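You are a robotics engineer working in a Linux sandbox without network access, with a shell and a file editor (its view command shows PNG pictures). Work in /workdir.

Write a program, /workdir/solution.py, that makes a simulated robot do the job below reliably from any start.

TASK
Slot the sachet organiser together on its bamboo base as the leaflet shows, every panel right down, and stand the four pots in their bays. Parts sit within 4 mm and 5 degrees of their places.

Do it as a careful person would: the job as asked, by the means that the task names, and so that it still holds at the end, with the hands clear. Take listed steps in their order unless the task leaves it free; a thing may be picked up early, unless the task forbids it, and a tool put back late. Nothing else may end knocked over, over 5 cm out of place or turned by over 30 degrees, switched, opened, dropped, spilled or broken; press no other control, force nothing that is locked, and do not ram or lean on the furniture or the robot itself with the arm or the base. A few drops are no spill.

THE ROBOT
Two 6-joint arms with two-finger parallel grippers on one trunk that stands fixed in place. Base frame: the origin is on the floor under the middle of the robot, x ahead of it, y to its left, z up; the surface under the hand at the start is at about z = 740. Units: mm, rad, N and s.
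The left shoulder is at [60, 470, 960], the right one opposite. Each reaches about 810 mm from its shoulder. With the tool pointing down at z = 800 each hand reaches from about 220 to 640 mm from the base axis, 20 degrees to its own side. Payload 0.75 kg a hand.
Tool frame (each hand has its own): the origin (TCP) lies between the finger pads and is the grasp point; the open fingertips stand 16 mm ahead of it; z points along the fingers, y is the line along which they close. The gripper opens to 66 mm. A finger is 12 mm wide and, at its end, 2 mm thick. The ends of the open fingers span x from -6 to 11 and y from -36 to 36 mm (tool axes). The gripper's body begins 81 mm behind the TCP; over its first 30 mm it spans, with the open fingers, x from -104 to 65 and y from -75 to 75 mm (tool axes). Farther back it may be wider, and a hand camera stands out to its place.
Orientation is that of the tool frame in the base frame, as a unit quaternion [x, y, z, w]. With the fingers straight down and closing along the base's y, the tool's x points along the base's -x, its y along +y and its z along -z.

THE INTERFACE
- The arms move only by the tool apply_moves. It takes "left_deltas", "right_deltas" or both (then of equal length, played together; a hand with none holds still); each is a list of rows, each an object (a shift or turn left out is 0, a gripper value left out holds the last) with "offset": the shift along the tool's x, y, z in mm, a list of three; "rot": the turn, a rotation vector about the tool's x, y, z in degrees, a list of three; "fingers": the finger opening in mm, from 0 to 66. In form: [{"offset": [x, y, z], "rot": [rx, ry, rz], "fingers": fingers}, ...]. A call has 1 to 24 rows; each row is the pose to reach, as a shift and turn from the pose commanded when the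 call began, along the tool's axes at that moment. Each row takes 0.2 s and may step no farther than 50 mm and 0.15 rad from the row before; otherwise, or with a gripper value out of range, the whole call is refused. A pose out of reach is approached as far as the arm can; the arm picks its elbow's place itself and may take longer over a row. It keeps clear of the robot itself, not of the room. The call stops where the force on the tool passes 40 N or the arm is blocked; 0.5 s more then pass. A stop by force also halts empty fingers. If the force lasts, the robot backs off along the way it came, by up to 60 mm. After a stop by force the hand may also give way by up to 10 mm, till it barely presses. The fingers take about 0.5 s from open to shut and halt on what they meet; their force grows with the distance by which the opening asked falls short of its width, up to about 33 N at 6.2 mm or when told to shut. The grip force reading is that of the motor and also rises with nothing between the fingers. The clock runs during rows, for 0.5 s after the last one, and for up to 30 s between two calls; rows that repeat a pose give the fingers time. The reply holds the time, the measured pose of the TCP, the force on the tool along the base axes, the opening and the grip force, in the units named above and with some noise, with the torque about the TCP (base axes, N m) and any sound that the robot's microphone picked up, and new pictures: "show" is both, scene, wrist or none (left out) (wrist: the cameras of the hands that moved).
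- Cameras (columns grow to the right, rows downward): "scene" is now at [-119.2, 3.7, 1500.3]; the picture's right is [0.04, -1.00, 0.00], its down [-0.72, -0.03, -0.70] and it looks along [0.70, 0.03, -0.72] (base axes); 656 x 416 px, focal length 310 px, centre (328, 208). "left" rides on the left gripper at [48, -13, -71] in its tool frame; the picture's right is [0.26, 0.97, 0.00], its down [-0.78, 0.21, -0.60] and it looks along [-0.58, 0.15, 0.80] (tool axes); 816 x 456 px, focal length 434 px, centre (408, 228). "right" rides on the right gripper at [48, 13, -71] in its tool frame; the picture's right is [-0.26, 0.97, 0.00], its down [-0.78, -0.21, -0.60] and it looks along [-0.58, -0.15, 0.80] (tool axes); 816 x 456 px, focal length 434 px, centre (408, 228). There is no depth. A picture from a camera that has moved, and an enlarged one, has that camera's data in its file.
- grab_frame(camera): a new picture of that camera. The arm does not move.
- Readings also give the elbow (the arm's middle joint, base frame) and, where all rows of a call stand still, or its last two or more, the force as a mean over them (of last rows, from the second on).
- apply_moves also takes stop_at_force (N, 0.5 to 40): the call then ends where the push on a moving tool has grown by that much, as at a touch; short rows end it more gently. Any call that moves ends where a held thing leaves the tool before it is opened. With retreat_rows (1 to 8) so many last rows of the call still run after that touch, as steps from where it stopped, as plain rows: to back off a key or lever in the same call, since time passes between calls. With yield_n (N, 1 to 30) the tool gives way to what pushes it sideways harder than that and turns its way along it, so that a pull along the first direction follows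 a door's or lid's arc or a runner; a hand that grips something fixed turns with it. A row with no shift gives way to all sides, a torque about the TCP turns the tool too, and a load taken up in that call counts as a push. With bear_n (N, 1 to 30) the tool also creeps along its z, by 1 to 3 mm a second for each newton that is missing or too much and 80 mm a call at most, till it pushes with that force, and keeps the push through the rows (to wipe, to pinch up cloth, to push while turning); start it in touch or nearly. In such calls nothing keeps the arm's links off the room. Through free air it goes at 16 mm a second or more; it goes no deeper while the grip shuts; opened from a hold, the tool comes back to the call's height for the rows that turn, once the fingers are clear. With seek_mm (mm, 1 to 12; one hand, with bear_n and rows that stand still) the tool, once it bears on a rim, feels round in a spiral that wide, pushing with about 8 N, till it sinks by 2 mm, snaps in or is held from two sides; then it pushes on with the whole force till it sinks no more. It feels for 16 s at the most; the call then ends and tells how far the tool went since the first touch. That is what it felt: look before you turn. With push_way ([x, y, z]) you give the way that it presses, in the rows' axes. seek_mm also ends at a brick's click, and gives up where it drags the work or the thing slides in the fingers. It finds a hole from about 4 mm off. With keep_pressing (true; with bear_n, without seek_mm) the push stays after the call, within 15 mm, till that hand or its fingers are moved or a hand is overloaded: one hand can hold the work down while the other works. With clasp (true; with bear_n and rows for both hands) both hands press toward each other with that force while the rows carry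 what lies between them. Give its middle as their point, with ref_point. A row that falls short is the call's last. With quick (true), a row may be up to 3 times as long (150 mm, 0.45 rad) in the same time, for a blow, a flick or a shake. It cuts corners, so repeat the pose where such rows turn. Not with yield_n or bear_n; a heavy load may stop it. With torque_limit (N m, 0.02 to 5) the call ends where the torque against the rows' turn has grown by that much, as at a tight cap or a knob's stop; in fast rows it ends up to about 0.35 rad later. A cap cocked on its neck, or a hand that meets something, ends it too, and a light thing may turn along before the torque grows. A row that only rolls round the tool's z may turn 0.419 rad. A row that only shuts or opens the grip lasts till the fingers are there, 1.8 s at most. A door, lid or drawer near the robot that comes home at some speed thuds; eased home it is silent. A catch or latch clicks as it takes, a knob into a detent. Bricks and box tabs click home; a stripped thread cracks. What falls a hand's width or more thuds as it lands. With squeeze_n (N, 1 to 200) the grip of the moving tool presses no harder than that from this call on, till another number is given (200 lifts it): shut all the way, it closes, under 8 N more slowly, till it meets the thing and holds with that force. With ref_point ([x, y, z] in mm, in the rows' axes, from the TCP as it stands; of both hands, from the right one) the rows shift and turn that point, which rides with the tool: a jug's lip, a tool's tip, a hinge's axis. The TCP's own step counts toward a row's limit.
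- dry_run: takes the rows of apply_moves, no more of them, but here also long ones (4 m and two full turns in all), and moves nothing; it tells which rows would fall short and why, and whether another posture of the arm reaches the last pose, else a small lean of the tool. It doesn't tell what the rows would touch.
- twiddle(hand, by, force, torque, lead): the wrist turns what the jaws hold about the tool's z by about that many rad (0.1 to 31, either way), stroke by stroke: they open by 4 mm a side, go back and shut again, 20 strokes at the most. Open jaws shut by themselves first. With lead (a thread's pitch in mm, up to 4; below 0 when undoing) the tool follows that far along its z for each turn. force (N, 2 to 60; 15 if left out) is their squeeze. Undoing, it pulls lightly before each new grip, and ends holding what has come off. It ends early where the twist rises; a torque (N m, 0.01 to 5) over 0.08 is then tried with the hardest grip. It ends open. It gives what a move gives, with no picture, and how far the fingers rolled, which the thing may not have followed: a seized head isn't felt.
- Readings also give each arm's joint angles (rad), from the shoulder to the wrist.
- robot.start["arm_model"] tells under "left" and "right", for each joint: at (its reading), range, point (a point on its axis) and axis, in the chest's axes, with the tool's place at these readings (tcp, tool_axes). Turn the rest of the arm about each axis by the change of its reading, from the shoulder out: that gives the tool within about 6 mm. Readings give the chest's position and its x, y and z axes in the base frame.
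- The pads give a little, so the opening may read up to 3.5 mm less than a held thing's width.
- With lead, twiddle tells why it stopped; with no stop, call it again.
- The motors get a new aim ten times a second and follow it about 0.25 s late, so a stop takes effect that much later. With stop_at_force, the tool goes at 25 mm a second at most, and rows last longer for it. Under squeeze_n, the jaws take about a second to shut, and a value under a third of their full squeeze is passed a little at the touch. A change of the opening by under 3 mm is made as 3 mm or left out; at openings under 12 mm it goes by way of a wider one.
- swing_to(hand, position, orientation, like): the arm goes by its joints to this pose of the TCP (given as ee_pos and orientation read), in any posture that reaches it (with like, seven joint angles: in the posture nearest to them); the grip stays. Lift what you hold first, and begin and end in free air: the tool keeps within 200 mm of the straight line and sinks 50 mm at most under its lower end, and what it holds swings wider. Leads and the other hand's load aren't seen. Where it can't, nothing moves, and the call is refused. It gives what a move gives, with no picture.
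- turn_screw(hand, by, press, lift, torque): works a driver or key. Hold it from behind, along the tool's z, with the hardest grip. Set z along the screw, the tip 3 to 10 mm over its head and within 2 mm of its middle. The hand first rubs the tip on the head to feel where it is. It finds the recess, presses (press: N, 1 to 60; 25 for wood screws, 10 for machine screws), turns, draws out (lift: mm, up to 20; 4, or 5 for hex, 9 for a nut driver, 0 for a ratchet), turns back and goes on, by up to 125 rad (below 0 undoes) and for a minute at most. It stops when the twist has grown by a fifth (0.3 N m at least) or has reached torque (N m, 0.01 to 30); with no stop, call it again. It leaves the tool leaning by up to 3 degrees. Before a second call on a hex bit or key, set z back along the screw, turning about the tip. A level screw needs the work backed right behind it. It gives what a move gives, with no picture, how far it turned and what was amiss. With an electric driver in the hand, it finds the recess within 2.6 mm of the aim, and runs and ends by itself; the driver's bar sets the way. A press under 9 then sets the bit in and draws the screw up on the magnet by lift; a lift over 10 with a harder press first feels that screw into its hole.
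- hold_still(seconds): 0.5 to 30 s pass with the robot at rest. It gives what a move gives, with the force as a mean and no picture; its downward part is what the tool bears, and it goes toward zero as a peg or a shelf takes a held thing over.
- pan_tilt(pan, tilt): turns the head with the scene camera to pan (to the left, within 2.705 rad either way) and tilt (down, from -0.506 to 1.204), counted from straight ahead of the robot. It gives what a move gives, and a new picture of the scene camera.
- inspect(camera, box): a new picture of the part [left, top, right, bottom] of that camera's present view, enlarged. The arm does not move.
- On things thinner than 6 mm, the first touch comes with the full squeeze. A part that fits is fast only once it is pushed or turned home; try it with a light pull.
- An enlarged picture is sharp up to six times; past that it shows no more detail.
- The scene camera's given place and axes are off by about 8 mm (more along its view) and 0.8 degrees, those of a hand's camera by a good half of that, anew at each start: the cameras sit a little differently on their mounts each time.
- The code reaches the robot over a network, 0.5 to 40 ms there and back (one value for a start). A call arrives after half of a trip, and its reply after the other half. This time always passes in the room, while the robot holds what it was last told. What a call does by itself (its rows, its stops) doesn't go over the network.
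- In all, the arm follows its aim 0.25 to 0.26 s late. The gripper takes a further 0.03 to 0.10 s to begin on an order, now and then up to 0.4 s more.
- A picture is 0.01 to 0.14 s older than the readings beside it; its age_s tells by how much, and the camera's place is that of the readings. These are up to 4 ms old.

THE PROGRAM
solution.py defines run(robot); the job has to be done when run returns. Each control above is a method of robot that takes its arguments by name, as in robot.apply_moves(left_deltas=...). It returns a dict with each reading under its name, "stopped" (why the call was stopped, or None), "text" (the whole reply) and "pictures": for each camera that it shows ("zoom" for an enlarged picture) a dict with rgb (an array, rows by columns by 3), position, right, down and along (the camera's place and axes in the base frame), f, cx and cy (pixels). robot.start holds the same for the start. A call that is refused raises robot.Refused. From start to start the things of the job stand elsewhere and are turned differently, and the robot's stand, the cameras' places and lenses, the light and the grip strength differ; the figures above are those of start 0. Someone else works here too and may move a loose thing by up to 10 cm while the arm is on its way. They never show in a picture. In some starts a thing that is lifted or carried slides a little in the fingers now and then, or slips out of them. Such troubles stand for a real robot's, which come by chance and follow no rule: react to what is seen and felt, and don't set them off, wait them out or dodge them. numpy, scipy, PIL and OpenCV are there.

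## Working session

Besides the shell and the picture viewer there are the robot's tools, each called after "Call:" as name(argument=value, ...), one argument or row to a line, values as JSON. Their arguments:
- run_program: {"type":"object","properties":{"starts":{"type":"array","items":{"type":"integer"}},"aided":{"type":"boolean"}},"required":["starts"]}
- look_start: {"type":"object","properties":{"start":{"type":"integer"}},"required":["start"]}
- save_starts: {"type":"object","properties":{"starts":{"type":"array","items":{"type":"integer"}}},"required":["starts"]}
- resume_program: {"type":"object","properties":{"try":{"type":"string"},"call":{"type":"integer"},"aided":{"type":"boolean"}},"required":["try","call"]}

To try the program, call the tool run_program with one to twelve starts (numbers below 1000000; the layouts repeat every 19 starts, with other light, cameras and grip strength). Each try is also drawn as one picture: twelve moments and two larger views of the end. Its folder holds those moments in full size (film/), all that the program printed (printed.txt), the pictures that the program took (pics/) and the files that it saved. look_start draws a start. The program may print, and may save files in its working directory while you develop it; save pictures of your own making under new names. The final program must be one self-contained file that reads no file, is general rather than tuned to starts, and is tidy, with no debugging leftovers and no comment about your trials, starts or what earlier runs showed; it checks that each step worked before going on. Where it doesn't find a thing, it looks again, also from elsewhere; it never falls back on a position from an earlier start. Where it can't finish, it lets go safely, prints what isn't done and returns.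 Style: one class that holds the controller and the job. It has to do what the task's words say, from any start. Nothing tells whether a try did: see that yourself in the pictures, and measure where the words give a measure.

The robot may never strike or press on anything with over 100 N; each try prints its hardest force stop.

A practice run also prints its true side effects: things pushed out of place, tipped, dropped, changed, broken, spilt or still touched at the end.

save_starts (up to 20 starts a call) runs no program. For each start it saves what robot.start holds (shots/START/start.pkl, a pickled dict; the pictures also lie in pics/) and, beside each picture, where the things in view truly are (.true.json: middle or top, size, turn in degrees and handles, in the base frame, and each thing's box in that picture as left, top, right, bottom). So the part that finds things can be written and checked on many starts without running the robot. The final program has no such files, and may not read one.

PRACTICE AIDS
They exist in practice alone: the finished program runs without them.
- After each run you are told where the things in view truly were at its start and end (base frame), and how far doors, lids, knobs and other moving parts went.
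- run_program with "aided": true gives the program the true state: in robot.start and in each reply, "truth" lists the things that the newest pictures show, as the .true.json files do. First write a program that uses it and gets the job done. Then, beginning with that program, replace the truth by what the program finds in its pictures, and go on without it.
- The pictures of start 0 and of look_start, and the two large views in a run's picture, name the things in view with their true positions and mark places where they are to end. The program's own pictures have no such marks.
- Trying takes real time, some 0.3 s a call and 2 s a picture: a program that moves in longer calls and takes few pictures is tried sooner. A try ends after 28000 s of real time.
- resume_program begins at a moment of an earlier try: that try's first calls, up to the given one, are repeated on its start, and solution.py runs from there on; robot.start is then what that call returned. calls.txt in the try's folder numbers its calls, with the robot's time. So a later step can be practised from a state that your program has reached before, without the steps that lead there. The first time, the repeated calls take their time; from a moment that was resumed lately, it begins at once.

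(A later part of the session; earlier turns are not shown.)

```bash
cd /workdir; cat src/f_look.py src/g_path.py
```

```text
    # ------------------------------------------------------------------ looking

    def new_camera(self, name, parent):
        picture = self.robot.start["pictures"][name]
        camera = self.node(name, self.camera_pose(picture), parent)
        camera.lens = Record(camera=camera, f=picture["f"], centre=np.array([picture["cx"], picture["cy"]]),
                             size=np.array(np.shape(picture["rgb"])[1::-1]))
        return camera

    def snap(self, camera, points=None, margin=25.0):
        """A new view from a camera, enlarged round the points if some are given."""
        if points is None:
            self.take_reading(self.robot.grab_frame(camera=camera.name))
            return self.as_view(self.reading["pictures"][camera.name], camera)
        lens = camera.lens
        pixel, depth = self.project(lens, points)
        extent = np.ptp(pixel, axis=0) + 2 * margin * lens.f / depth.min()
        size = lens.size * np.clip((extent / lens.size).max(), 1 / 6, 1)
        corner = np.clip((pixel.min(axis=0) + pixel.max(axis=0) - size) / 2, 0, lens.size - size)
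        self.take_reading(self.robot.inspect(camera=camera.name, box=[int(v) for v in (*corner, *corner + size)]))
        return self.as_view(self.reading["pictures"]["zoom"], camera)

    def colour_maps(self, view):
        """For each colour, how much of each pixel's neighbourhood has it; the light is judged by the table."""
        chroma, light = self.chroma(view.rgb), view.rgb.mean(axis=2)
        spots = np.array(list(product(range(-250, 100, 15), range(-450, 450, 15), [0])))
        column, row = np.clip(self.project(view, transform(self.table.T, spots))[0], 0, view.size - 1).astype(int).T
        bright = light[row, column] > 0.7 * np.percentile(light[row, column], 75)
        row, column = row[bright], column[bright]
        bare = np.argsort(chroma[row, column] @ [1, -1])[len(row) // 20:len(row) // 2]
        chroma += CHROMA["table"] - np.median(chroma[row[bare], column[bare]], axis=0)
        light /= np.median(light[row[bare], column[bare]])
        distances = [np.linalg.norm(chroma - np.clip(chroma @ hue / np.dot(hue, hue), 0.75, 1.8)[..., None] * hue,
                                    axis=2) for hue in CHROMA.values()]
        masks = {name: np.argmin(distances, axis=0) == k for k, name in enumerate(CHROMA)}
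        masks["black"] = (masks["grey"] | masks["table"]) * np.clip((0.85 - light) / 0.2, 0, 1)
        masks["table"] &= light > 0.5
        return {name: cv2.GaussianBlur(mask.astype(np.float32), (0, 0), 1.2) for name, mask in masks.items()}

    def template(self, thing):
        """Points in a thing's frame, with the colour that the picture should show there, and their weight."""
        def ring(size):
            outline = np.c_[rectangle(*size), np.full(4, TABLE_Z - thing.T[2, 3])]
            return np.linspace(outline, np.roll(outline, 1, axis=0), 12, endpoint=False).reshape(-1, 3)

        if thing is self.table:
            rings = [ring(np.array(TABLE_SIZE[:2]) + margin) for margin in (-30, 30)]
            return [(points[points[:, 0] < 0], "table", weight) for points, weight in zip(rings, (1, -1))]
        family, back = self.family(thing), inverse(thing.T)
        whole = transform(back, self.outline_of(family))
        middle, extent = np.r_[0, 0, whole[:, 2].mean()], np.abs(whole[:, :2]).max(axis=0)
        groups = [(ring(2.08 * extent + 20), "table", 0.7)]
        for colour in sorted({member.shape.colour for member in family}):
            points = transform(back, self.outline_of([m for m in family if m.shape.colour == colour]))
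            points = points[np.linspace(0, len(points) - 1, 60).astype(int)]
            if colour != "black":
                points = middle + (points - middle) * np.r_[0.97 - 4 / extent, 0.9]
            groups.append((points, colour, 1.0))
        return groups

    def candidates(self, view, thing, count=3):
        """The places where the picture looks most like the thing, the likeliest first."""
        maps, template = self.colour_maps(view), self.template(thing)

        def rate(places, yaws):
            rows = []
            for yaw in yaws:
                score = 0
                for points, colour, weight in template:
                    world = transform(pose(z=thing.T[2, 3], yaw=yaw), points) + (places @ np.eye(2, 3))[:, None]
                    pixel = self.project(view, world)[0].astype(np.float32) - 0.5
                    score = score + weight * cv2.remap(maps[colour], pixel, None, cv2.INTER_LINEAR).mean(axis=1)
                rows.append(np.c_[places, np.full(len(places), yaw), score])
            return np.vstack(rows)

        turn = 15 if thing is self.table else 45 if thing in self.pots else 60
        span = np.array([250, 250]) if thing is self.table else np.array(TABLE_SIZE[:2]) / 2 - 20
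        places = transform(self.table.T, list(product(*(np.arange(-s, s, 14) for s in span), [0])))[:, :2]
        for other in self.things:
            if self.stands_on_table(other) and other is not thing:
                places = places[self.distance_to(other.T, other.shape, places) > 20]
        rated, found = rate(places, heading(thing.T) + np.arange(-turn, turn, 10)), []
        for _ in range(count):
            best = rated[np.argmax(rated[:, 3])]
            rated = rated[np.linalg.norm(rated[:, :2] - best[:2], axis=1) > 40]
            fine = rate(best[:2] + np.mgrid[-15:16:3, -15:16:3].reshape(2, -1).T, best[2] + np.arange(-24, 25, 3))
            found.append(fine[np.argmax(fine[:, 3])])
        return [pose(x, y, thing.T[2, 3], yaw) for x, y, yaw, _ in sorted(found, key=lambda f: -f[3])]

    @staticmethod
    def distance_to(T, shape, points):
        """How far points lie, seen from above, from the footprint of a board or pot placed at T."""
        local = (points[:, :2] - T[:2, 3]) @ T[:2, :2]
        return np.linalg.norm(np.maximum(np.abs(local) - shape.high[:2], 0), axis=1)

    @staticmethod
    def confirmed(result, things, share=0.6):
        """Whether enough of the things' edges were found where the model has them."""
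        seen = [result.seen[thing] for thing in things]
        count = sum(s.count for s in seen)
        return count >= 30 and sum(s.share * s.count for s in seen) > share * count

    def find(self, thing):
        """Searches the table for a thing that stands on it; returns the close view that confirms it, or None."""
        before, family = thing.T, self.family(thing)
        for T in self.candidates(self.snap(self.head), thing):
            thing.T = T
            view = self.snap(self.head, self.outline_of(family))
            fits = []
            for yaw in (0, 22, -22, 45) if thing in self.pots else (0,):
                thing.T = T @ pose(yaw=yaw)
                fits.append((self.fit([view], family, [(thing, spread(6, 6, yaw=6 if yaw else 3))], 50), thing.T))
            result, thing.T = max(fits, key=lambda fit: fit[0].score)
            if self.confirmed(result, family, 0.5):
                self.things += [member for member in family if member not in self.things]
                return view
        thing.T = before
        return None

    def survey(self):
        """Finds the table and all on it, and calibrates the head's camera by them."""
        roots = [self.base, self.divider_holder, self.wall_holder, *self.pots]
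        for pan, tilt in ((0.08, 0.82), (0.25, 0.75), (-0.1, 0.9)):
            self.take_reading(self.robot.pan_tilt(pan=pan, tilt=tilt))
            picture = self.reading["pictures"]["scene"]
            self.head.T, self.things = self.camera_pose(picture), []
            wide = self.as_view(picture, self.head)
            self.table.T = self.candidates(wide, self.table, 1)[0]
            self.fit([wide], [self.table], [(self.table, spread(20, 20, yaw=2)),
                                            (self.head, spread(5, 5, 12, 0.6, 0.6, 0.6))])
            views = {}
            for root in roots + roots:
                view = None if root in views else self.find(root)
                if view:
                    views[root] = view
                    free = [(thing, spread(2, 2, yaw=1)) for thing in [self.table, *views]]
                    self.fit([wide, *views.values()], [self.table, *self.things],
                             free + [(self.head, spread(2, 2, 4, 0.2, 0.2, 0.2))], 3)
            if len(views) == len(roots):
                return
        raise Trouble("cannot find the " + ", ".join(root.name for root in roots if root not in views))

    # ------------------------------------------------------------------ calibrating an arm

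    def viewpoint(self, hand, target, yaw, tilt, height):
        """A tool pose at this height from which the hand's camera sees the target just beyond the fingertips."""
        T = downward(z=height, yaw=yaw, tilt=tilt)
        camera = T @ hand.camera.T
        ray = camera[:3, :3] @ [0, -0.2, 1]
        offset = target - camera[:3, 3]
        return self.within_reach(hand, shifted(T, offset - ray * offset[2] / ray[2]))

    def within_reach(self, hand, T):
        """The pose, drawn toward the shoulder if the arm would have to stretch for it."""
        wrist = transform(T, hand.wrist) - hand.shoulder
        room = np.sqrt(max(EASY_REACH ** 2 - wrist[2] ** 2, 0)) / np.linalg.norm(wrist[:2])
        return shifted(T, np.r_[wrist[:2] * min(room - 1, 0), 0])

    def calibrate_camera(self, hand):
        """Finds where the camera sits on the hand from the outline of the fingers."""
        views = []
        for opening in (24, OPEN):
            self.set_fingers(hand, opening)
            views.append(self.snap(hand.camera))
            views[-1].extra = [self.node("finger", pose(y=side * hand.gap / 2), hand.tool, self.finger_shape(side))
                               for side in (1, -1)]
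        before = hand.camera.T
        result = self.fit(views, [], [(hand.camera, spread(3.5, 3.5, 5, 0.3, 0.3, 0.3))], 100)
        if not self.confirmed(result, list(result.seen), 0.7):
            hand.camera.T = before
        return hand.camera.T is not before

    def calibrate(self, hand, holder):
        """Finds the errors of an arm's readings from pictures of the things in several postures."""
        sightings, camera_known = [], False
        for thing, swing, tilt in ((self.base, 0, 20), (self.base, 35, 10), (self.base, -35, 25), (self.base, 10, 0),
                                   (holder, 25, 0), (holder, -25, 25), (holder, -60, 10)):
            target = thing.T[:3, 3]
            yaw = bearing(target - hand.shoulder) + swing * SIDE[hand.name]
            self.travel(hand, self.viewpoint(hand, target, yaw, tilt, TABLE_Z + 235))
            camera_known = camera_known or self.calibrate_camera(hand)
            doubt = spread(5, 5, 3, 1.2, 1.2, 1.2) if len(sightings) > 1 else spread(12, 12, 4, 2, 2, 2.5)
            result = self.fit([self.snap(hand.camera)], [self.table, *self.things], [(hand.tool, doubt)], 150)
            if camera_known and self.confirmed(result, [self.table, *self.things], 0.65):
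                noise = result.cov[hand.tool] + spread(0.5, 0.5, 0.5, 0.08, 0.08, 0.08) ** 2
                sightings.append((hand.q, inverse(hand.tool.T), np.linalg.inv(np.linalg.cholesky(noise))))
                self.explain(hand, sightings)
        if len(sightings) < 3:
            raise Trouble(f"the {hand.name} hand's camera does not show the parts")

    def explain(self, hand, sightings):
        """Sets the arm's errors to those that best explain where its tool was seen."""
        def residuals(scaled):
            self.set_errors(hand, ARM_ERROR_MEAN + ARM_ERROR_SPREAD * scaled)
            return np.concatenate([scaled] + [weight @ to_twist(back @ self.tool_at(hand, q))
                                              for q, back, weight in sightings])

        residuals(least_squares(residuals, np.zeros(18), loss="soft_l1", f_scale=2.0, max_nfev=15).x)
        hand.tool.T = self.tool_at(hand, hand.q)

    # ------------------------------------------------------------------ keeping clear

    @staticmethod
    def hand_hulls(opening, held=None):
        """The fingers and the body of a hand, and what it holds, as convex sets of points in the tool's frame."""
        hulls = [(np.array(part) + [0, opening / 2, 0]) * [1, side, 1] for part in FINGER_HULLS for side in (1, -1)]
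        hulls += [np.array(list(product(*box)), float) for box in HAND_BOXES]
        return hulls + [transform(held.T, held.shape.corners)] if held else hulls

    def hand_points(self, opening):
        """Points all over a hand, in the tool's frame."""
        return np.vstack([np.linspace(a, b, 5) for hull in self.hand_hulls(opening) for a, b in combinations(hull, 2)])

    @staticmethod
    def clearance(hulls, poses, obstacles):
        """For each pose, the least distance from the hulls to the table and the obstacles' points, up to 40."""
        faces = [ConvexHull(hull).equations for hull in hulls]
        rooms = []
        for T in poses:
            corners = transform(T, np.vstack(hulls))
            rooms.append(min(40, corners[:, 2].min() - TABLE_Z))
            nearby = ((obstacles > corners.min(axis=0) - 40) & (obstacles < corners.max(axis=0) + 40)).all(axis=1)
            points = transform(inverse(T), obstacles[nearby])
            for hull, face in zip(hulls, faces):
                near = points[((points > hull.min(axis=0) - 40) & (points < hull.max(axis=0) + 40)).all(axis=1)]
                if len(near):
                    rooms[-1] = min(rooms[-1], (near @ face[:, :3].T + face[:, 3]).max(axis=1).min())
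        return np.array(rooms)

    def obstacles(self, hand):
        """Points on all that the hand must not touch: the things, and the other hand."""
        other = self.hands[OTHER[hand.name]]
        return np.vstack([self.outline_of([thing for thing in self.things if thing is not hand.held]),
                          transform(other.tool.T, self.hand_points(other.gap)), np.linspace(*other.links[1:], 12)])

    def lift(self, hand, least=0):
        """Raises a hand straight up by at least so much, and till it is clear of the things or at its reach."""
        self.relax(hand)
        poses = [shifted(hand.tool.T, [0, 0, rise]) for rise in range(0, 150, 5)]
        poses = list(takewhile(lambda T: self.joints_for(hand, T) is not None, poses))
        rooms = self.clearance(self.hand_hulls(hand.gap, hand.held), poses, self.obstacles(hand))
        clear = [T for T, room in zip(poses, rooms) if room > 12 and T[2, 3] > hand.tool.T[2, 3] + least - 1]
        if poses:
            self.glide(hand, clear[0] if clear else poses[-1], pace=6)

    def travel(self, hand, T, fingers=None):
        """Takes the tool and what it holds to T, as high over the things on the way as is needed."""
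        hand.correction = np.eye(4)
        start, goal = self.tool_at(hand, hand.aim), self.reachable(hand, T)
        if np.abs(goal - hand.aim).max() < 0.03 and not hand.held:
            return
        hulls, obstacles = self.hand_hulls(max(hand.gap, fingers or 0), hand.held), self.obstacles(hand)
        at_ends, routes = self.clearance(hulls, [start, T], obstacles), []
        for rise in (None, 0, 30, 60, 90, 130, 170):
            corners = [hand.aim, goal]
            if rise is not None:
                level = min(start[2, 3], T[2, 3]) + rise + 30
                above = [shifted(end, [0, 0, max(level - end[2, 3], 0)]) for end in (start, T)]
                vias = [self.joints_for(hand, self.within_reach(hand, end)) for end in above]
                corners[1:1] = [q for q in vias if q is not None]
            poses = [self.tool_at(hand, q) for a, b in zip(corners, corners[1:])
                     for q in np.linspace(a, b, 3 + int(np.abs(b - a).max() / 0.04))]
            way = np.linalg.norm(np.array(poses)[:, None, :2, 3] - [start[:2, 3], T[:2, 3]], axis=2)
            wanted = np.minimum((at_ends + 0.3 * way).min(axis=1), 28) - 3
            rooms = self.clearance(hulls, poses, obstacles)
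            routes.append(Record(spare=(rooms - wanted).min(), room=rooms.min(), corners=corners))
            if routes[-1].spare >= 0:
                break
        route = max(routes, key=lambda route: route.spare)
        if route.room < min(*at_ends - 3, 6):
            raise Trouble(f"the {hand.name} hand finds no free way")
        self.follow(hand, route.corners, 24 if hand.held else 36, fingers)

    def park(self, hand):
        """Takes a hand out of the other's way and out of the head's view."""
        self.travel(hand, downward(290, SIDE[hand.name] * 560, TABLE_Z + 380))
```

```bash
cd /workdir; cat src/h_plan.py src/i_move.py
```

```text
    # ------------------------------------------------------------------ planning

    def seats(self, part):
        """The poses, in the base's frame, at which a part is in its place."""
        if part in self.dividers:
            return [pose((self.dividers.index(part) - 2) * PITCH, yaw=90)]
        if part in self.pots:
            x = (self.pots.index(part) - 1.5) * PITCH
            return [pose(x, PITCH / 2, yaw=yaw) for yaw in range(0, 360, 90)]
        return [pose(0, WALLS[part.name.split()[0]][1], yaw=yaw) for yaw in (0, 180)]

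    def holds(self, part):
        """The usual ways to hold a part: a tool pose in its frame, the way out of it, a grip and a cost."""
        def tips_at(x, z, tilt):
            return downward(x, 0, z, 0, tilt) @ pose(z=-FINGERTIP)

        if part is self.base:
            holds = [(pose(k * PITCH, yaw=90) @ tips_at(x, 5, tilt), tilt / 10 + np.hypot(x, k * PITCH) / 60)
                     for k, x, tilt in product((-1.5, -0.5, 0.5, 1.5), (0, -20, -40), (0, 10, 20))]
        elif part in self.dividers:
            holds = [(downward(x, 0, self.divider_top(x) - 8, 0, tilt), abs(tilt - 15) / 20 + 1.5 * (x < 0))
                     for x, tilt in product((28, -28), range(5, 55, 5))]
        elif part in self.pots:
            holds = [(pose(yaw=yaw) @ tips_at(0, POT.height - 19, tilt), tilt / 30)
                     for yaw, tilt in product(range(0, 360, 90), range(0, 55, 10))]
        else:
            places = (-14, -76) if part.name == "notched wall" else (-14, -22, -31, -76)
            holds = [(pose(yaw=yaw) @ tips_at(x, part.shape.high[1] - 25, tilt), tilt / 30 + abs(x) / 20)
                     for yaw, x, tilt in product((0, 180), places, range(0, 50, 5))]
        grip = LAND_GRIP if part is self.base else POT_GRIP if part in self.pots else FACE_GRIP
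        return [Record(T=T, out=UP, grip=grip, cost=cost) for T, cost in holds]

    @staticmethod
    def backed_off(hold, distance):
        """A hold's tool pose, drawn back on its way out."""
        return shifted(hold.T, distance * hold.out)

    @staticmethod
    def present_hold(hand):
        return Record(T=inverse(hand.held.T), out=hand.hold.out, grip=hand.hold.grip, cost=0.0)

    def holder_of(self, part):
        return next((hand for hand in self.hands.values() if hand.held is part), None)

    @staticmethod
    def dipped(depth, lean=5.0):
        """A divider's pose, from its seat, when it leans back with its tab's rear corner this deep in the groove."""
        return pose(*TAB_CORNER + [-0.5 * lean, 0, TAB[1] - depth], pitch=lean) @ pose(*-TAB_CORNER)

    def entry(self, part):
        """A part's pose, from its seat, when it hovers ready to go in."""
        if part in self.dividers:
            return self.dipped(-HOVER)
        if part in self.walls:
            return pose(z=part.shape.high[1] + HOVER)
        crowded = any(pot.parent is self.base for pot in self.pots)
        return pose(z=POT.height + 10 if crowded else WALLS["tall"][0] + HOVER)

    def strain(self, hand, poses):
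        """How awkward the poses are for an arm; infinite if one is out of reach."""
        worst = 0.0
        for T in poses:
            q = self.joints_for(hand, T, PLANNED_REACH)
            if q is None:
                return np.inf
            stretch = np.linalg.norm(transform(T, hand.wrist) - hand.shoulder)
            worst = max(worst, (max(stretch - 520, 250 - stretch, 0) / 35) ** 2 + (q[3] / 1.2) ** 2 + (q[5] / 2) ** 2)
        return worst

    def crowding(self, hold, poses, obstacles, comfort=7.0, least=1.0):
        """What it costs that the open hand comes near the obstacles; infinite if it comes too near."""
        room = self.clearance(self.hand_hulls(hold.grip.opening), poses, obstacles).min()
        return (3.5 * max(1 - room / comfort, 0)) ** 2 if room > least else np.inf

    @staticmethod
    def cheapest(ways, extra):
        """The way that costs least with its extra cost, which is slow to work out; None if none will do."""
        best, least = None, np.inf
        for way in sorted(ways, key=lambda way: way.cost):
            if way.cost < least:
                way.cost += extra(way)
                best, least = (way, way.cost) if way.cost < least else (best, least)
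        return best

    def ways_to(self, part, goals, entry, choices):
        """Those of the pairs of a hand and a hold that can bring a part to one of the goals."""
        ways, others = [], self.surface_of(set(self.things) - {part})
        for (hand, hold), goal in product(choices, goals):
            cost = hold.cost + self.strain(hand, [goal @ hold.T, goal @ entry @ hold.T])
            if cost < np.inf and hold.T[2, 2] < -0.45:
                ways.append(Record(hand=hand, hold=hold, goal=goal,
                                   cost=cost + self.crowding(hold, [goal @ hold.T], others)))
        return [way for way in ways if way.cost < np.inf]

    def easiest_pick(self, part, ways, extra=lambda way: 0):
        """The best of the ways to take hold of a part as it lies, or None."""
        start, everything = self.place_of(part), self.surface_of(self.things)
        for way in ways:
            way.poses = [start @ self.backed_off(way.hold, distance) for distance in (0, 25, 50)]
            way.cost += 0.5 * self.strain(way.hand, way.poses[::2] + [shifted(way.poses[0], 50 * UP)])
        return self.cheapest(ways, lambda way: self.crowding(way.hold, way.poses, everything) + extra(way))

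    def plan(self, part, goals, hands, entry=pose(z=40)):
        """The easiest way for one hand to take a part from where it is to one of the goals, or None."""
        hand = self.holder_of(part)
        if hand:
            return self.cheapest(self.ways_to(part, goals, entry, [(hand, self.present_hold(hand))]), lambda way: 0)
        return self.easiest_pick(part, self.ways_to(part, goals, entry, product(hands, self.holds(part))))

    def goals_of(self, part):
        return [self.base.T @ seat for seat in self.seats(part)]

    def on_table(self, points, margin):
        return (np.abs(transform(inverse(self.table.T), points)[..., :2]) < self.table.shape.high[:2] - margin).all(-1)

    def base_track(self, goal):
        """Poses of the base on its straight way to a goal."""
        return [between(self.base.T, goal, share) for share in np.linspace(0, 1, 5)]

    def room_for_base(self, poses, things):
        points = self.outline_of(things)
        return min(self.distance_to(T, self.base.shape, points).min() for T in poses)

    def base_goal(self):
        """Where the base should stand so that the arms reach all its slots without stretching."""
        tasks = ((self.left, pose(2 * PITCH, 28, 95, 90) @ downward(tilt=22)),
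                 (self.right, pose(25, PITCH, 170, 180) @ downward(tilt=25)),
                 (self.right, pose(20, -PITCH, 80, 180) @ downward(tilt=12)),
                 (self.left, pose(-PITCH / 2, PITCH / 2, 200) @ downward(tilt=50)))
        wrists = [(transform(T, hand.wrist), hand.shoulder) for hand, T in tasks]
        holders, options = [self.divider_holder, self.wall_holder], []
        for dx, dy, turn in product(range(-220, 30, 10), range(-120, 130, 10), range(-48, 24, 4)):
            T = shifted(self.base.T @ pose(yaw=turn), [dx, dy, 0])
            if abs(heading(T) + 90) < 25:
                stretch = np.array([np.linalg.norm(transform(T, wrist) - shoulder) for wrist, shoulder in wrists])
                cost = (np.maximum(stretch - 540, 0) ** 2).sum() / 400 + np.hypot(dx, dy) / 150 + abs(turn) / 30
                options.append((cost, T))
        passing, least, best = min(12, self.room_for_base([self.base.T], holders) - 2), np.inf, self.base.T
        for cost, T in sorted(options, key=lambda option: option[0]):
            if cost < least and self.on_table(transform(T, self.base.shape.corners), 8).all():
                room = self.room_for_base([T], holders)
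                cost += (max(50 - room, 0) / 14) ** 2
                if cost < least and room > 18 and self.room_for_base(self.base_track(T), holders) > passing:
                    least, best = cost, T
        return best

    def spare_places(self, part, track, hands):
        """Free spots on the table for a part, off the base's track; first those near it and the hands."""
        places = np.array(list(product(range(200, 700, 10), range(-650, 650, 10), [TABLE_Z])))
        places = places[self.on_table(places, 42)]
        taken = [self.surface_of(set(self.things) - {part})] + [transform(T, self.base.shape.skin) for T in track]
        room = KDTree(np.vstack(taken)[:, :2]).query(places[:, :2])[0]
        cost = np.linalg.norm(places - self.place_of(part)[:3, 3], axis=1) / 300
        cost += (np.maximum(105 - room, 0) / 30) ** 2
        cost += ~self.on_table(places, 55) * 0.5 + np.maximum(places[:, 0] - 480, 0) / 40
        for hand in hands:
            cost += (np.maximum(np.linalg.norm((places - hand.shoulder)[:, :2], axis=1) - 520, 0) / 60) ** 2
        return [pose(*places[k]) for k in np.argsort(cost) if room[k] > 55][:120:3]

    def effort(self, hand, pot, T, rise=40.0):
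        """The least cost at which a hand can hold a pot at T and above it."""
        return min(hold.cost + self.strain(hand, [T @ hold.T, T @ self.backed_off(hold, rise)])
                   for hold in self.holds(pot))

    def bay_effort(self, hand, pot, base):
        return self.effort(hand, pot, base @ self.seats(pot)[0], POT.height)

    # ------------------------------------------------------------------ checking by sight

    def look(self, cameras, points, things, free, wanted):
        """Fits the things to close views of the points, and corrects the hands that took part.

        Each of the wanted groups of things has to be confirmed, if need be with wider spreads.
        """
        hands = [hand for hand in self.hands.values() if hand.camera in cameras]
        views = [self.snap(camera, points) for camera in cameras]
        loose = [(hand.tool, spread(1, 1, 1, 0.25, 0.25, 0.25)) for hand in hands]
        before = [(node, node.T) for node, _ in free + loose]
        for widen, guesses, share in ((1, 60, 0.5), (3, 150, 0.38)):
            result = self.fit(views, things, [(node, widen * basis) for node, basis in free] + loose, guesses)
            missing = [group[0].name for group in wanted if not self.confirmed(result, group, share)]
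            if not missing:
                for hand in hands:
                    hand.correction = hand.tool.T @ inverse(self.tool_at(hand, hand.q)) @ hand.correction
                return result
            for node, T in before:
                node.T = T
        raise Trouble(f"the {missing[0]} is not seen where it should be")

    @staticmethod
    def stands_on_table(thing):
        return thing.parent is None and thing.T[2, 2] > 1 - 1e-9

    @staticmethod
    def tumble(part, shift, turn):
        """A spread in all directions about a part's middle, as twists in its own frame."""
        twists = spread(shift, shift, shift, 2 * turn, turn, turn)
        twists[:3] += np.cross(part.shape.middle, twists[3:].T).T
        return twists

    def freedom(self, root, shift):
        """How a thing that rides on no other may lie off its place in the model."""
        return spread(shift, shift, yaw=shift / 2) if self.stands_on_table(root) else self.tumble(root, shift, shift / 2)

    def locate(self, hand, thing):
        """Refines the place of a thing, or of the board that it is in, with the hand's camera."""
        root = thing.parent if thing.parent in self.things else thing
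        family = self.family(root)
        self.look([hand.camera, self.head], self.outline_of(family), family, [(root, self.freedom(root, 4))], [family])

    def watch(self, hand):
        """Takes a hand to where it looks at the base from its own side."""
        yaws = heading(self.base.T) + 90 - SIDE[hand.name] * np.arange(65, 115, 5)
        poses = [self.viewpoint(hand, self.base.T[:3, 3], yaw, 38, TABLE_Z + 200) for yaw in yaws]
        costs = [self.strain(hand, [T]) + k / 4 for k, T in enumerate(poses)]
        self.travel(hand, poses[np.argmin(costs)], OPEN)

    @staticmethod
    def slack_in_grip(part, *sigmas):
        """The spread of a held part about the fingers' pads, in the part's own frame."""
        return np.array([to_twist(inverse(part.T) @ from_twist(twist) @ part.T) for twist in spread(*sigmas).T]).T

    def sight(self, part):
        """Measures how a part lies over the base and in the fingers; returns how far it is above its seat."""
        panels = [other for other in self.dividers + self.walls if other.parent is self.base and other is not part]
        free = [(panel, spread(roll=0.7) if panel in self.dividers else spread(0.8)) for panel in panels]
        slack = (spread(0.7, 0.7, 2, 0.7, 0.7, 0.5) if part.parent is self.base
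                 else self.slack_in_grip(part, 2.5, 0.3, 2.5, 0.5, 2, 0.4))
        round_seat = transform(self.base.T @ part.seat, rectangle(150, 130) @ np.eye(2, 3))
        self.look([self.left.camera, self.right.camera, self.head], np.vstack([self.outline_of([part]), round_seat]),
                  [self.base, part, *panels], [(self.base, spread(2, 2, yaw=1)), (part, slack), *free],
                  [[self.base], [part]])
        for panel in panels:
            panel.T = panel.seat
        corners = part.shape.corners
        return (transform(inverse(self.base.T @ part.seat) @ self.place_of(part), corners) - corners)[:, 2].max()

    # ------------------------------------------------------------------ taking and putting

    def approach(self, way, part, distance):
        """Brings the open hand this near its hold on a part, and looks where the part is."""
        def near(distance):
            return self.place_of(part) @ self.backed_off(way.hold, distance)

        self.travel(way.hand, near(50), way.hold.grip.opening)
        self.glide(way.hand, near(distance), pace=6, fingers=way.hold.grip.opening)
        self.locate(way.hand, part)
        self.settle(way.hand, near(distance), (3, 2, 6))
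        return near(0)

    @staticmethod
    def has_hold(hand):
        return max(hand.hold.grip.width - 4, 1.5) < hand.gap < hand.hold.grip.width + 1.5

    def grip(self, way, part):
        """Closes a hand on a part, which the fingers then square up."""
        hand, hold = way.hand, way.hold
        if hold.grip is LAND_GRIP:
            self.feel_for_groove(hand, shifted(self.approach(way, part, 4), -5 * UP), (0, 0, FINGERTIP))
        else:
            T = self.approach(way, part, 30 if part in self.pots else 36)
            self.glide(hand, T, pace=6)
            self.settle(hand, T)
        self.set_fingers(hand, 0)
        hand.hold = hold
        if not self.has_hold(hand):
            self.open_hand(hand)
            if part in self.parts and not self.holder_of(part):
                self.lose(part)
            raise Trouble(f"the {hand.name} hand did not get hold of the {part.name}")
        self.attach(part, hand.tool)
        hand.held = part
        if part is not self.base:
            part.T = from_twist(to_twist(part.T @ hold.T) * [1, 0, 1, 0, 1, 0]) @ inverse(hold.T)

    def take(self, way, part):
        """Picks a part up, unless the hand has it already, and lifts it clear of what it stood in."""
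        if way.hand.held is not part:
            self.grip(way, part)
            self.lift(way.hand, 40)

    def open_hand(self, hand):
        """Eases the hand's push, opens it and draws it back the way it came."""
        hand.held = None
        self.relax(hand)
        self.set_fingers(hand, hand.gap + 3)
        self.set_fingers(hand, hand.hold.grip.opening)
        out = hand.tool.T[:3, :3] @ hand.hold.T[:3, :3].T @ hand.hold.out
        if out[2] < 0.97:
            self.glide(hand, shifted(hand.tool.T, 45 * out), pace=6)
        else:
            self.lift(hand, 45)

    def let_go(self, hand, parent):
        """Leaves what a hand holds where it is, riding on the parent."""
        self.attach(hand.held, parent)
        self.open_hand(hand)

    def stand_upright(self, thing, height):
        thing.T = pose(*thing.T[:2, 3], height, heading(thing.T))

    def shift_pot(self, pot, hand, taker, track):
        """Stands a pot on a free part of the table, off the track and where the taker reaches it."""
        spots = []
        for place in self.spare_places(pot, track, {hand, taker}):
            goals = [place @ pose(yaw=bearing(place[:3, 3] - taker.shoulder) + yaw) for yaw in range(0, 360, 90)]
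            spots += [goals] if self.effort(taker, pot, goals[0]) < 6 else []
        if not spots:
            raise Trouble(f"there is no room to stand the {pot.name} aside")
        way = next(filter(None, (self.plan(pot, goals, [hand]) for goals in spots)), None) or self.fetch(pot, spots[0])
        hand = way.hand
        self.park(self.hands[OTHER[hand.name]])
        self.take(way, pot)
        self.travel(hand, shifted(way.goal, [0, 0, 30]) @ inverse(pot.T))
        self.glide(hand, shifted(way.goal, [0, 0, -3]) @ inverse(pot.T), pace=4)
        self.let_go(hand, None)
        self.stand_upright(pot, TABLE_Z)
        self.locate(hand, pot)

    def feel_for_groove(self, hand, entry, point):
        """Dips a point that rides on the tool into a groove, a little to either side if it meets the rim.

        At the pose entry the point is in the groove's mouth. Returns the sideways shift at which it went in.
        """
        across = entry[:3, 1]
        for side in (0, 0.8, -0.8, 0, 1.6, -1.6):
            above = shifted(entry, side * across + [0, 0, 3.5])
            self.glide(hand, above, pace=3)
            self.settle(hand, above, (1.2, 0.5, 2), [point], 10)
            self.glide(hand, shifted(entry, side * across - [0, 0, 6.5]), pace=1.2)
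            offset = transform(hand.tool.T, point) - transform(entry, point)
            if offset[2] < -1.8:
                return offset @ across * across
        raise Trouble(f"the {hand.name} hand does not find the groove")

    def draw_base(self, goal):
        """Slides the base to the goal with a fingertip in each of two grooves."""
        way = self.plan(self.base, [goal], self.hands.values())
        if not way:
            raise Trouble("no hand reaches the base")
        hand, height = way.hand, self.base.T[2, 3]
        self.park(self.hands[OTHER[hand.name]])
        self.grip(way, self.base)
        aim = goal
        for _ in range(3):
            self.glide(hand, aim @ inverse(self.base.T), pace=5)
            miss = to_twist(inverse(self.place_of(self.base)) @ goal) * [1, 1, 0, 0, 0, 1]
            if np.abs(miss * [1, 1, 0, 0, 0, 150]).max() < 3:
                break
            aim = aim @ from_twist(miss)
        self.let_go(hand, None)
        self.stand_upright(self.base, height)
        self.locate(hand, self.base)

    # ------------------------------------------------------------------ slotting together

    def tool_over(self, part, height, forward=0.0):
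        """The tool pose that holds a part at this height over its seat, and so much nearer the base's front."""
        return self.base.T @ shifted(part.seat, [0, -forward, height]) @ inverse(part.T)

    def slot_divider(self, hand, part):
        """Puts the tab's rear corner in its groove and then lowers the rest."""
        def tool(*dip):
            return self.base.T @ part.seat @ self.dipped(*dip) @ inverse(part.T)

        side = self.feel_for_groove(hand, tool(0), transform(part.T, TAB_CORNER))
        self.glide(hand, *[shifted(T, side) for T in (tool(7), tool(8, 0), tool(TAB[1] + 6, 0))], pace=2)

    def pass_ledge(self, hand, part, ledge, forward):
        """Lowers a part past a height at which it can catch, drawing back and aiming anew if it does."""
        ends = np.outer((1, -1), part.shape.high * [1, 0, 0])
        for _ in range(4):
            above = self.tool_over(part, ledge + 6, forward)
            self.glide(hand, above, pace=4)
            self.settle(hand, above, (1.2, 1.2, 4), transform(part.T, ends), 8)
            self.glide(hand, self.tool_over(part, ledge - 10, forward), pace=2.5)
            if self.sight(part) < ledge - 4:
                return
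            self.relax(hand)
            self.glide(hand, shifted(hand.tool.T, [0, 0, HOVER]), pace=4)
            self.sight(part)
        raise Trouble(f"the {part.name} catches on its way down")

    def lower_in(self, hand, part):
        """Lowers a wall or a pot straight into its place."""
        ledges = (((WALLS["tall"][0], 0.8), (WALLS["low"][0], -0.8)) if part in self.pots
                  else ((part.shape.high[1], 0), (part.shape.high[1] / 2, 0)))
        for ledge, forward in ledges:
            self.pass_ledge(hand, part, ledge, forward)
        self.glide(hand, self.tool_over(part, -4), pace=4)

    def put_in(self, part):
        """Takes a part to its place, lets go once it is seen to be down, and looks that it stays so."""
        way = self.fetch(part, self.goals_of(part), self.entry(part))
        hand, part.seat = way.hand, inverse(self.base.T) @ way.goal
        self.watch(self.hands[OTHER[hand.name]])
        self.take(way, part)
        self.travel(hand, way.goal @ self.entry(part) @ inverse(part.T))
        self.sight(part)
        (self.slot_divider if part in self.dividers else self.lower_in)(hand, part)
        if self.sight(part) > 4:
            raise Trouble(f"the {part.name} does not go down")
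        self.let_go(hand, self.base)
        if self.sight(part) > 2.5:
            raise Trouble(f"the {part.name} is not right down")
        part.T, part.done = part.seat, True
```

```bash
cd /workdir; cat src/j_fallen.py src/k_relay.py src/z_job.py
```

```text
    # ------------------------------------------------------------------ finding what has fallen

    def lose(self, part):
        """Takes a part out of the model until it is found again."""
        self.attach(part, None)
        self.things, part.done = [thing for thing in self.things if thing is not part], False

    def views_round(self, spot, height):
        """Views of a spot on the table from each empty hand, from two sides, and from the head."""
        views = []
        for hand in [hand for hand in self.hands.values() if not hand.held]:
            for swing, tilt in ((30, 0), (-30, 12)):
                yaw = bearing(spot - hand.shoulder) + swing
                self.travel(hand, self.viewpoint(hand, spot, yaw, tilt, TABLE_Z + height), OPEN)
                view = self.snap(hand.camera)
                self.fit([view], [self.table, *self.things], [(hand.tool, spread(1, 1, 1, 0.25, 0.25, 0.25))])
                view.camera = self.node(hand.name, self.place_of(hand.camera))
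                views.append(view)
            self.park(hand)
        free = [(view.camera, spread(0.7, 0.7, 0.7, 0.15, 0.15, 0.15)) for view in views]
        free += [(thing, self.freedom(thing, 2)) for thing in self.things if thing.parent is None]
        views.append(self.snap(self.head, [spot, spot + 100 * UP], 230))
        self.fit(views, [self.table, *self.things], free, 60)
        return views

    def covered(self, view, things):
        """The pixels that the things cover."""
        mask = np.zeros(view.size[::-1], np.uint8)
        for thing in things:
            pixel = self.project(view, transform(self.place_of(thing), thing.shape.corners))[0]
            cv2.fillConvexPoly(mask, cv2.convexHull(np.clip(pixel, -3e4, 3e4).astype(np.int32)), 1)
        return cv2.dilate(mask, np.ones((3, 3))) > 0

    def evidence(self, view, part):
        """For each pixel: how far it speaks for or against the part, its lettering, and the depth of what is known."""
        pixel, distance = self.project(view, self.surface_of(self.things))
        inside = ((pixel >= 0) & (pixel < view.size)).all(axis=1) & (distance > 1)
        depth = np.full(view.size[::-1], 1e4, np.float32)
        np.minimum.at(depth, tuple(pixel[inside].astype(int).T[::-1]), distance[inside] + 8)
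        depth = np.minimum(cv2.erode(depth, np.ones((7, 7))), view.robot_depth)
        if part in self.pots:
            votes = 2 * self.colour_maps(view)[part.shape.colour] - 1
        else:
            eye, pixels = self.place_of(view.camera), np.indices(view.size).T
            rays = np.dstack([(pixels - view.centre) / view.f, np.ones_like(depth)]) @ eye[:3, :3].T
            table = self.on_table(eye[:3, 3] + rays * (TABLE_Z - eye[2, 3]) / np.minimum(rays[..., 2:], -1e-6), 3)
            light = view.rgb.max(axis=2)
            votes = np.interp(light / np.median(light[table & (depth > 9e3)]), (0.25, 0.5, 0.75), (1, 0, -1))
            explained = self.covered(view, [thing for thing in self.things if thing in self.parts])
            votes = np.where(table & ~explained, votes, np.minimum(votes, 0))
        lettering = cv2.morphologyEx(view.rgb.min(axis=2), cv2.MORPH_TOPHAT, np.ones((11, 11)))
        return np.dstack([cv2.GaussianBlur(np.dstack([votes, lettering]).astype(np.float32), (0, 0), 1.2), depth])

    def support_for(self, part, samples, poses, views, channel=0):
        """For each pose of a part, the evidence in the views at those samples of its skin that they show."""
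        points, normals = np.float32(part.shape.skin[samples].T), np.float32(part.shape.normals[samples].T)
        lowest = (poses[:, 2, :3] @ part.shape.corners.T).min(axis=1) + poses[:, 2, 3]
        score = -np.maximum(TABLE_Z - 2 - lowest, 0) / 100
        for view in views:
            eye = self.place_of(view.camera)
            T = np.float32(inverse(eye) @ poses)
            p, n = T[:, :3, :3] @ points + T[:, :3, 3:], T[:, :3, :3] @ normals
            depth = np.maximum(p[:, 2], 50)
            area = np.maximum(-(p * n).sum(axis=1), 0) / np.linalg.norm(p, axis=1)
            area *= (np.linalg.norm(eye[:3, 3] - part.T[:3, 3]) / depth) ** 2
            columns, rows = (np.float32(p[:, k] / depth * view.f + view.centre[k] - 0.5) for k in (0, 1))
            seen = cv2.remap(view.evidence, columns, rows, cv2.INTER_NEAREST)
            score += (seen[..., channel] * (depth < seen[..., 2]) * area).mean(axis=1)
        return score

    def guess_poses(self, part, views, scatter):
        """Breeds the poses whose silhouettes best match the views, from random falls round the part's last place."""
        middle, count = part.shape.middle, 20000
        turns = self.random.normal(size=(count, 3)) * np.radians([20, 10, 60])
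        turns[::3] *= 6
        poses = np.tile(np.eye(4), (count, 1, 1))
        poses[:, :3, :3] = part.T[:3, :3] @ Rotation.from_euler("ZYX", turns).as_matrix()
        poses[:, :2, 3] = transform(part.T, middle)[:2] + self.random.normal(size=(count, 2)) * scatter
        poses[:, :3, 3] -= poses[:, :3, :3] @ middle
        poses[:, 2, 3] = TABLE_Z + self.random.exponential(18, count) - (poses[:, 2, :3] @ part.shape.corners.T).min(1)
        for keep, rounds, size, detail in ((1500, 15, 1, 80), (300, 60, 0.6, 150), (100, 150, 0.3, 300)):
            samples = self.random.choice(len(part.shape.skin), detail, replace=False)
            scores = self.support_for(part, samples, poses, views)
            best = np.argsort(-scores)[:keep]
            poses, scores = poses[best], scores[best]
            for _ in range(rounds):
                steps = self.random.normal(size=(keep, 6)) * size * self.random.random((keep, 6)) ** 2
                moves = np.tile(np.eye(4), (keep, 1, 1))
                moves[:, :3, :3] = Rotation.from_rotvec(steps[:, 3:] * [0.7, 0.4, 0.4]).as_matrix()
                moves[:, :3, 3] = middle + 30 * steps[:, :3] - moves[:, :3, :3] @ middle
                trials = self.support_for(part, samples, poses @ moves, views)
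                poses = np.where((trials > scores)[:, None, None], poses @ moves, poses)
                scores = np.maximum(trials, scores)
        return poses[np.argsort(-scores)]

    def recognise(self, part, views):
        """Finds a part's pose in the views, by its silhouettes and then by its edges; returns whether it is there."""
        def fitted(guess):
            part.T = guess
            results = [self.fit(views, [part], [(part, self.tumble(part, size, size / 2))], 40) for size in (4, 1.5)]
            return Record(T=part.T, result=results[-1])

        def about_middle(**turn):
            return pose(*part.shape.middle, **turn) @ pose(*-part.shape.middle)

        for view in views:
            view.evidence = self.evidence(view, part)
        guesses, outlines = [], []
        for guess in self.guess_poses(part, views, 60):
            outline = transform(guess, part.shape.corners)
            if len(guesses) < 12 and all(other.query(outline)[0].max() > 10 for other in outlines):
                guesses, outlines = guesses + [guess], outlines + [KDTree(outline)]
        fits = sorted(map(fitted, guesses), key=lambda fit: -fit.result.score)[:3]
        fits += [fitted(fit.T @ about_middle(yaw=45) if part in self.pots else fit.T @ about_middle(roll=180))
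                 for fit in fits]
        best = max(fits, key=lambda fit: fit.result.score)
        if part in self.pots:
            ends = np.array([best.T, best.T @ pose(z=POT.height, roll=180)])
            skin = part.shape.skin
            label = np.flatnonzero((np.abs(skin[:, 2] - POT.label) < 3) & (np.abs(skin[:, :2]).min(axis=1) < 14))
            best = fitted(ends[np.argmax(self.support_for(part, label, ends, views, 1))])
        part.T = best.T
        return self.confirmed(best.result, [part], 0.5)

    def search(self, part):
        """Finds a part that has fallen, in whatever pose it lies, and notes any that it has knocked away."""
        last = part.T
        for height, scatter in ((290, 0), (340, 120), (250, 300)):
            part.T = last
            if scatter:
                wide = self.snap(self.head)
                wide.evidence = self.evidence(wide, part)
                part.T = shifted(last, (self.guess_poses(part, [wide], scatter)[0] - last)[:3, 3] * [1, 1, 0])
            views = self.views_round(np.r_[transform(part.T, part.shape.middle)[:2], TABLE_Z], height)
            if self.recognise(part, views):
                break
        else:
            part.T = last
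            raise Trouble(f"cannot find the {part.name}")
        self.things.append(part)
        if part in self.pots and part.T[2, 2] > 0.999 and abs(part.T[2, 3] - TABLE_Z) < 4:
            self.stand_upright(part, TABLE_Z)
        for seat in self.seats(part):
            off = transform(inverse(self.base.T @ seat) @ part.T, part.shape.corners) - part.shape.corners
            if np.abs(off[:, 2]).max() < 2.5 and np.abs(off).max() < 5:
                part.parent, part.T, part.seat, part.done = self.base, seat, seat, True
        others = [other for other in self.parts if other in self.things and other is not part]
        seen = self.fit(views, others, [(other, self.tumble(other, 1, 0.5)) for other in others if not other.done]
                        + [(self.base, spread(0.5, 0.5))], 1).seen
        for other in others:
            if seen[other].count > 80 and seen[other].share < 0.25 and not self.holder_of(other):
                self.lose(other)

    # ------------------------------------------------------------------ picking up and handing over

    def odd_holds(self, part):
        """Ways to hold a part from any side, and a panel by two of its slots, for when no usual one will do."""
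        shape, spots = part.shape, []
        if part in self.pots:
            spots += [(pose(z=z, yaw=yaw), POT_GRIP, 0) for z in (25, 45, 70, 95) for yaw in (0, 90)]
        else:
            margin = cv2.distanceTransform(np.pad(shape.raster, 1), cv2.DIST_L2, 3)[1::8, 1::8] / 2
            for cell in np.argwhere(margin > 9):
                if cell[1] % 4 == 1 and cell[0] % 3 == 0:
                    x, z = 4 * cell[::-1] + shape.low[:2]
                    spots.append((pose(x, 0, z), FACE_GRIP, max(16 - margin[tuple(cell)], 0) / 5))
        holds = []
        for (spot, grip, cost), angle, flip in product(spots, range(0, 360, 20), (0, 180)):
            T = spot @ pose(pitch=angle) @ pose(z=-FINGERTIP, yaw=flip)
            behind = transform(T, [0, 0, -32])[::2]
            if grip is POT_GRIP or (behind < shape.low[:2]).any() or (behind > shape.high[:2]).any():
                holds.append(Record(T=T, out=-T[:3, 2], grip=grip, cost=cost))
        if part not in self.pots:
            lands = ([(PITCH / 2, 55), (-PITCH / 2, 40)] if part in self.dividers
                     else [(k * PITCH, shape.high[1] / 2 - 10) for k in (-1.5, -0.5, 0.5, 1.5)])
            for (x, z), side, angle, flip in product(lands, (1, -1), range(-24, 25, 8), (0, 180)):
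                T = pose(x, side * (PANEL / 2 + 5), z, 90 * side, angle - 90) @ pose(z=-FINGERTIP, yaw=flip)
                holds.append(Record(T=T, out=np.array([0, side, 0]), grip=LAND_GRIP, cost=3 + abs(angle) / 12))
        for hold in holds:
            hold.cost += np.linalg.norm(transform(hold.T, [0, 0, FINGERTIP]) - shape.middle) / 25
        return holds

    def interference(self, given, taken):
        """What it costs that two hands come near each other while they have these holds on one part."""
        aloft = pose(z=2 * TABLE_Z)
        giver = np.vstack([transform(aloft @ self.backed_off(given, distance), self.hand_points(given.grip.opening))
                           for distance in (0, 45)])
        return self.crowding(taken, [aloft @ self.backed_off(taken, distance) for distance in (0, 50)], giver, 25, 8)

    def detour(self, hand, hold, ways):
        """What it costs to get a part from this hold into the other hand, for one of the ways."""
        onward = [Record(hold=way.hold, cost=way.cost) for way in ways if way.hand is not hand]
        best = self.cheapest(onward, lambda way: self.interference(hold, way.hold))
        return min(best.cost if best else np.inf, min(way.cost for way in ways) + 15)

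    def hand_over(self, giver, ways):
        """Passes a part to the other hand: for one of the ways, or else so that the giver can take it back for one."""
        part, taker, given = giver.held, self.hands[OTHER[giver.name]], self.present_hold(giver)
        offers = [(way.hold, way.cost) for way in ways if way.hand is taker]
        spare = [hold for hold in self.odd_holds(part) if hold.grip is not LAND_GRIP and hold.cost < 4]
        offers += [(hold, hold.cost + 6 + self.detour(taker, hold, ways)) for hold in self.random.permutation(spare)[:40]]
        offers = [(hold, cost + self.interference(given, hold)) for hold, cost in offers]
        meetings, others = [], self.surface_of(set(self.things) - {part})
        for turn in Rotation.random(1500, self.random).as_matrix():
            T = pose(*self.random.uniform((350, -80, TABLE_Z + 200), (430, 80, TABLE_Z + 290)))
            T[:3, :3] = turn
            T = T @ pose(*-part.shape.middle)
            cost = self.strain(giver, [T @ given.T, T @ self.backed_off(given, 50)]) + 3 * (1 + (T @ given.T)[2, 2]) ** 2
            meetings += [Record(hand=taker, hold=hold, T=T, cost=cost + price + 3 * (1 + (T @ hold.T)[2, 2]) ** 2)
                         for hold, price in offers if cost + price < np.inf]

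        def awkwardness(way):
            strain = self.strain(taker, [way.T @ way.hold.T, way.T @ self.backed_off(way.hold, 55)])
            clear = strain < np.inf and min(
                *self.clearance(self.hand_hulls(OPEN, part), [way.T @ given.T], others),
                *self.clearance(self.hand_hulls(OPEN), [way.T @ way.hold.T], others)) > 25
            return strain if clear else np.inf

        way = self.cheapest(meetings, awkwardness)
        if not way:
            raise Trouble(f"the hands cannot pass the {part.name} between them")
        self.park(taker)
        self.travel(giver, way.T @ given.T)
        self.grip(way, part)
        self.open_hand(giver)
        self.park(giver)

    def fetch(self, part, goals, entry=pose(z=40)):
        """The way to take a part to one of the goals; if need be it is first picked up anyhow and handed over."""
        hands = self.hands.values()
        for _ in range(4):
            way = self.plan(part, goals, hands, entry)
            if way:
                return way
            ways = self.ways_to(part, goals, entry, product(hands, self.holds(part)))
            if not ways:
                break
            if self.holder_of(part):
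                self.hand_over(self.holder_of(part), ways)
                continue
            picks = [Record(hand=hand, hold=hold, cost=hold.cost + 3 * (1 + (self.place_of(part) @ hold.T)[2, 2]))
                     for hand, hold in product(hands, self.holds(part) + self.odd_holds(part))]
            least = min(way.cost for way in ways)
            way = self.easiest_pick(part, picks, lambda way: self.detour(way.hand, way.hold, ways) - least)
            if not way:
                raise Trouble(f"no hand can get hold of the {part.name}")
            self.park(self.hands[OTHER[way.hand.name]])
            self.take(way, part)
        raise Trouble(f"no hand can take the {part.name} to its place")

    # ------------------------------------------------------------------ the job

    def prepare(self):
        for hand in self.hands.values():
            self.take_command(hand)
        for hand in self.hands.values():
            self.park(hand)
        self.survey()
        for hand, holder in ((self.left, self.divider_holder), (self.right, self.wall_holder)):
            self.calibrate(hand, holder)
            self.park(hand)

    def arrange(self):
        """Stands the pots where they are wanted and draws the base within reach of both hands."""
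        goal, hands = self.base_goal(), self.hands.values()
        track = self.base_track(goal)
        for pot in sorted(self.pots, key=lambda pot: (not self.holder_of(pot), self.room_for_base(track, [pot]))):
            standing = self.stands_on_table(pot)
            near = [hand for hand in hands if standing and self.plan(pot, [pot.T], [hand])]
            hand = min(hands, key=lambda hand: self.bay_effort(hand, pot, goal) + 5 * (hand not in near))
            if near and hand not in near:
                self.shift_pot(pot, near[0], hand, ())
            if not standing or self.room_for_base(track, [pot]) < 25:
                self.shift_pot(pot, hand, hand, track)
        self.draw_base(goal)

    def difficulty(self, pot):
        """What it would cost to put a pot in last, between the others."""
        things = self.things
        self.things = things + [self.node(other.name, self.seats(other)[0], self.base, other.shape)
                                for other in self.pots if other is not pot]
        way, self.things = self.plan(pot, self.goals_of(pot), self.hands.values(), self.entry(pot)), things
        return way.cost if way else np.inf

    def next_part(self):
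        """The part that is in hand, else the next panel, else the pot that the others would hinder most."""
        waiting = [part for part in self.parts if not part.done]
        urgent = [part for part in waiting if self.holder_of(part)] + [part for part in waiting if part not in self.pots]
        return urgent[0] if urgent else max(waiting, key=self.difficulty, default=None)

    def take_stock(self):
        """Takes the hands clear and finds again what has moved or fallen."""
        for hand in self.hands.values():
            if hand.held is self.base:
                self.let_go(hand, None)
                self.stand_upright(self.base, TABLE_Z + BASE_SIZE[2])
            elif hand.held and not self.has_hold(hand):
                self.lose(hand.held)
                hand.held = None
            self.lift(hand, 40)
        for hand in self.hands.values():
            self.park(hand)
        for root in [thing for thing in self.things if thing.parent is None]:
            family = self.family(root)
            try:
                self.look([self.head], self.outline_of(family), family, [(root, self.freedom(root, 2))], [family])
            except Trouble:
                if not (self.stands_on_table(root) and self.find(root)) and root in self.parts:
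                    self.lose(root)
        for part in self.parts + self.parts:
            if part not in self.things:
                self.search(part)

    def set_down(self, hand):
        """Lowers what a hand holds onto a free part of the table and lets go."""
        part, others = hand.held, self.surface_of(set(self.things) - {hand.held})
        corners = transform(self.place_of(part), part.shape.corners)
        foot = np.r_[corners[:, :2].mean(axis=0), corners[:, 2].min() + 2]
        poses = [shifted(hand.tool.T, place[:3, 3] - foot) for place in self.spare_places(part, (), [hand])]
        poses = [T for T in poses if self.strain(hand, [T, shifted(T, 40 * UP)]) < np.inf] or [hand.tool.T]
        rooms = self.clearance(self.hand_hulls(OPEN, part), [shifted(T, 20 * UP) for T in poses], others)
        self.travel(hand, shifted(poses[np.argmax(rooms)], 40 * UP))
        self.glide(hand, poses[np.argmax(rooms)], pace=4)
        self.let_go(hand, None)

    def give_up(self):
        for hand in self.hands.values():
            with suppress(Trouble, self.robot.Refused):
                if hand.held in self.parts and self.has_hold(hand):
                    self.set_down(hand)
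                elif hand.held:
                    self.let_go(hand, None)
                self.lift(hand, 40)
                self.park(hand)
        print("Not in place: " + ", ".join(part.name for part in self.parts if not part.done) + ".")

    def work(self):
        """Does what is left of the job, and looks it over with the hands clear."""
        if not self.prepared:
            self.prepare()
            self.prepared = True
        if not self.arranged:
            self.arrange()
            self.arranged = True
        while self.next_part():
            self.put_in(self.next_part())
            if all(part.done for part in self.parts):
                self.take_stock()

    def run(self):
        """Works until the job is done; after a mishap it takes stock and goes on."""
        for mishaps in range(MISHAPS):
            try:
                if mishaps and self.prepared:
                    self.take_stock()
                self.work()
                print("The organiser is together and the pots stand in their bays.")
                return
            except (Trouble, self.robot.Refused) as trouble:
                print(f"Mishap: {trouble}.")
        self.give_up()


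def run(robot):
    Organiser(robot).run()
```

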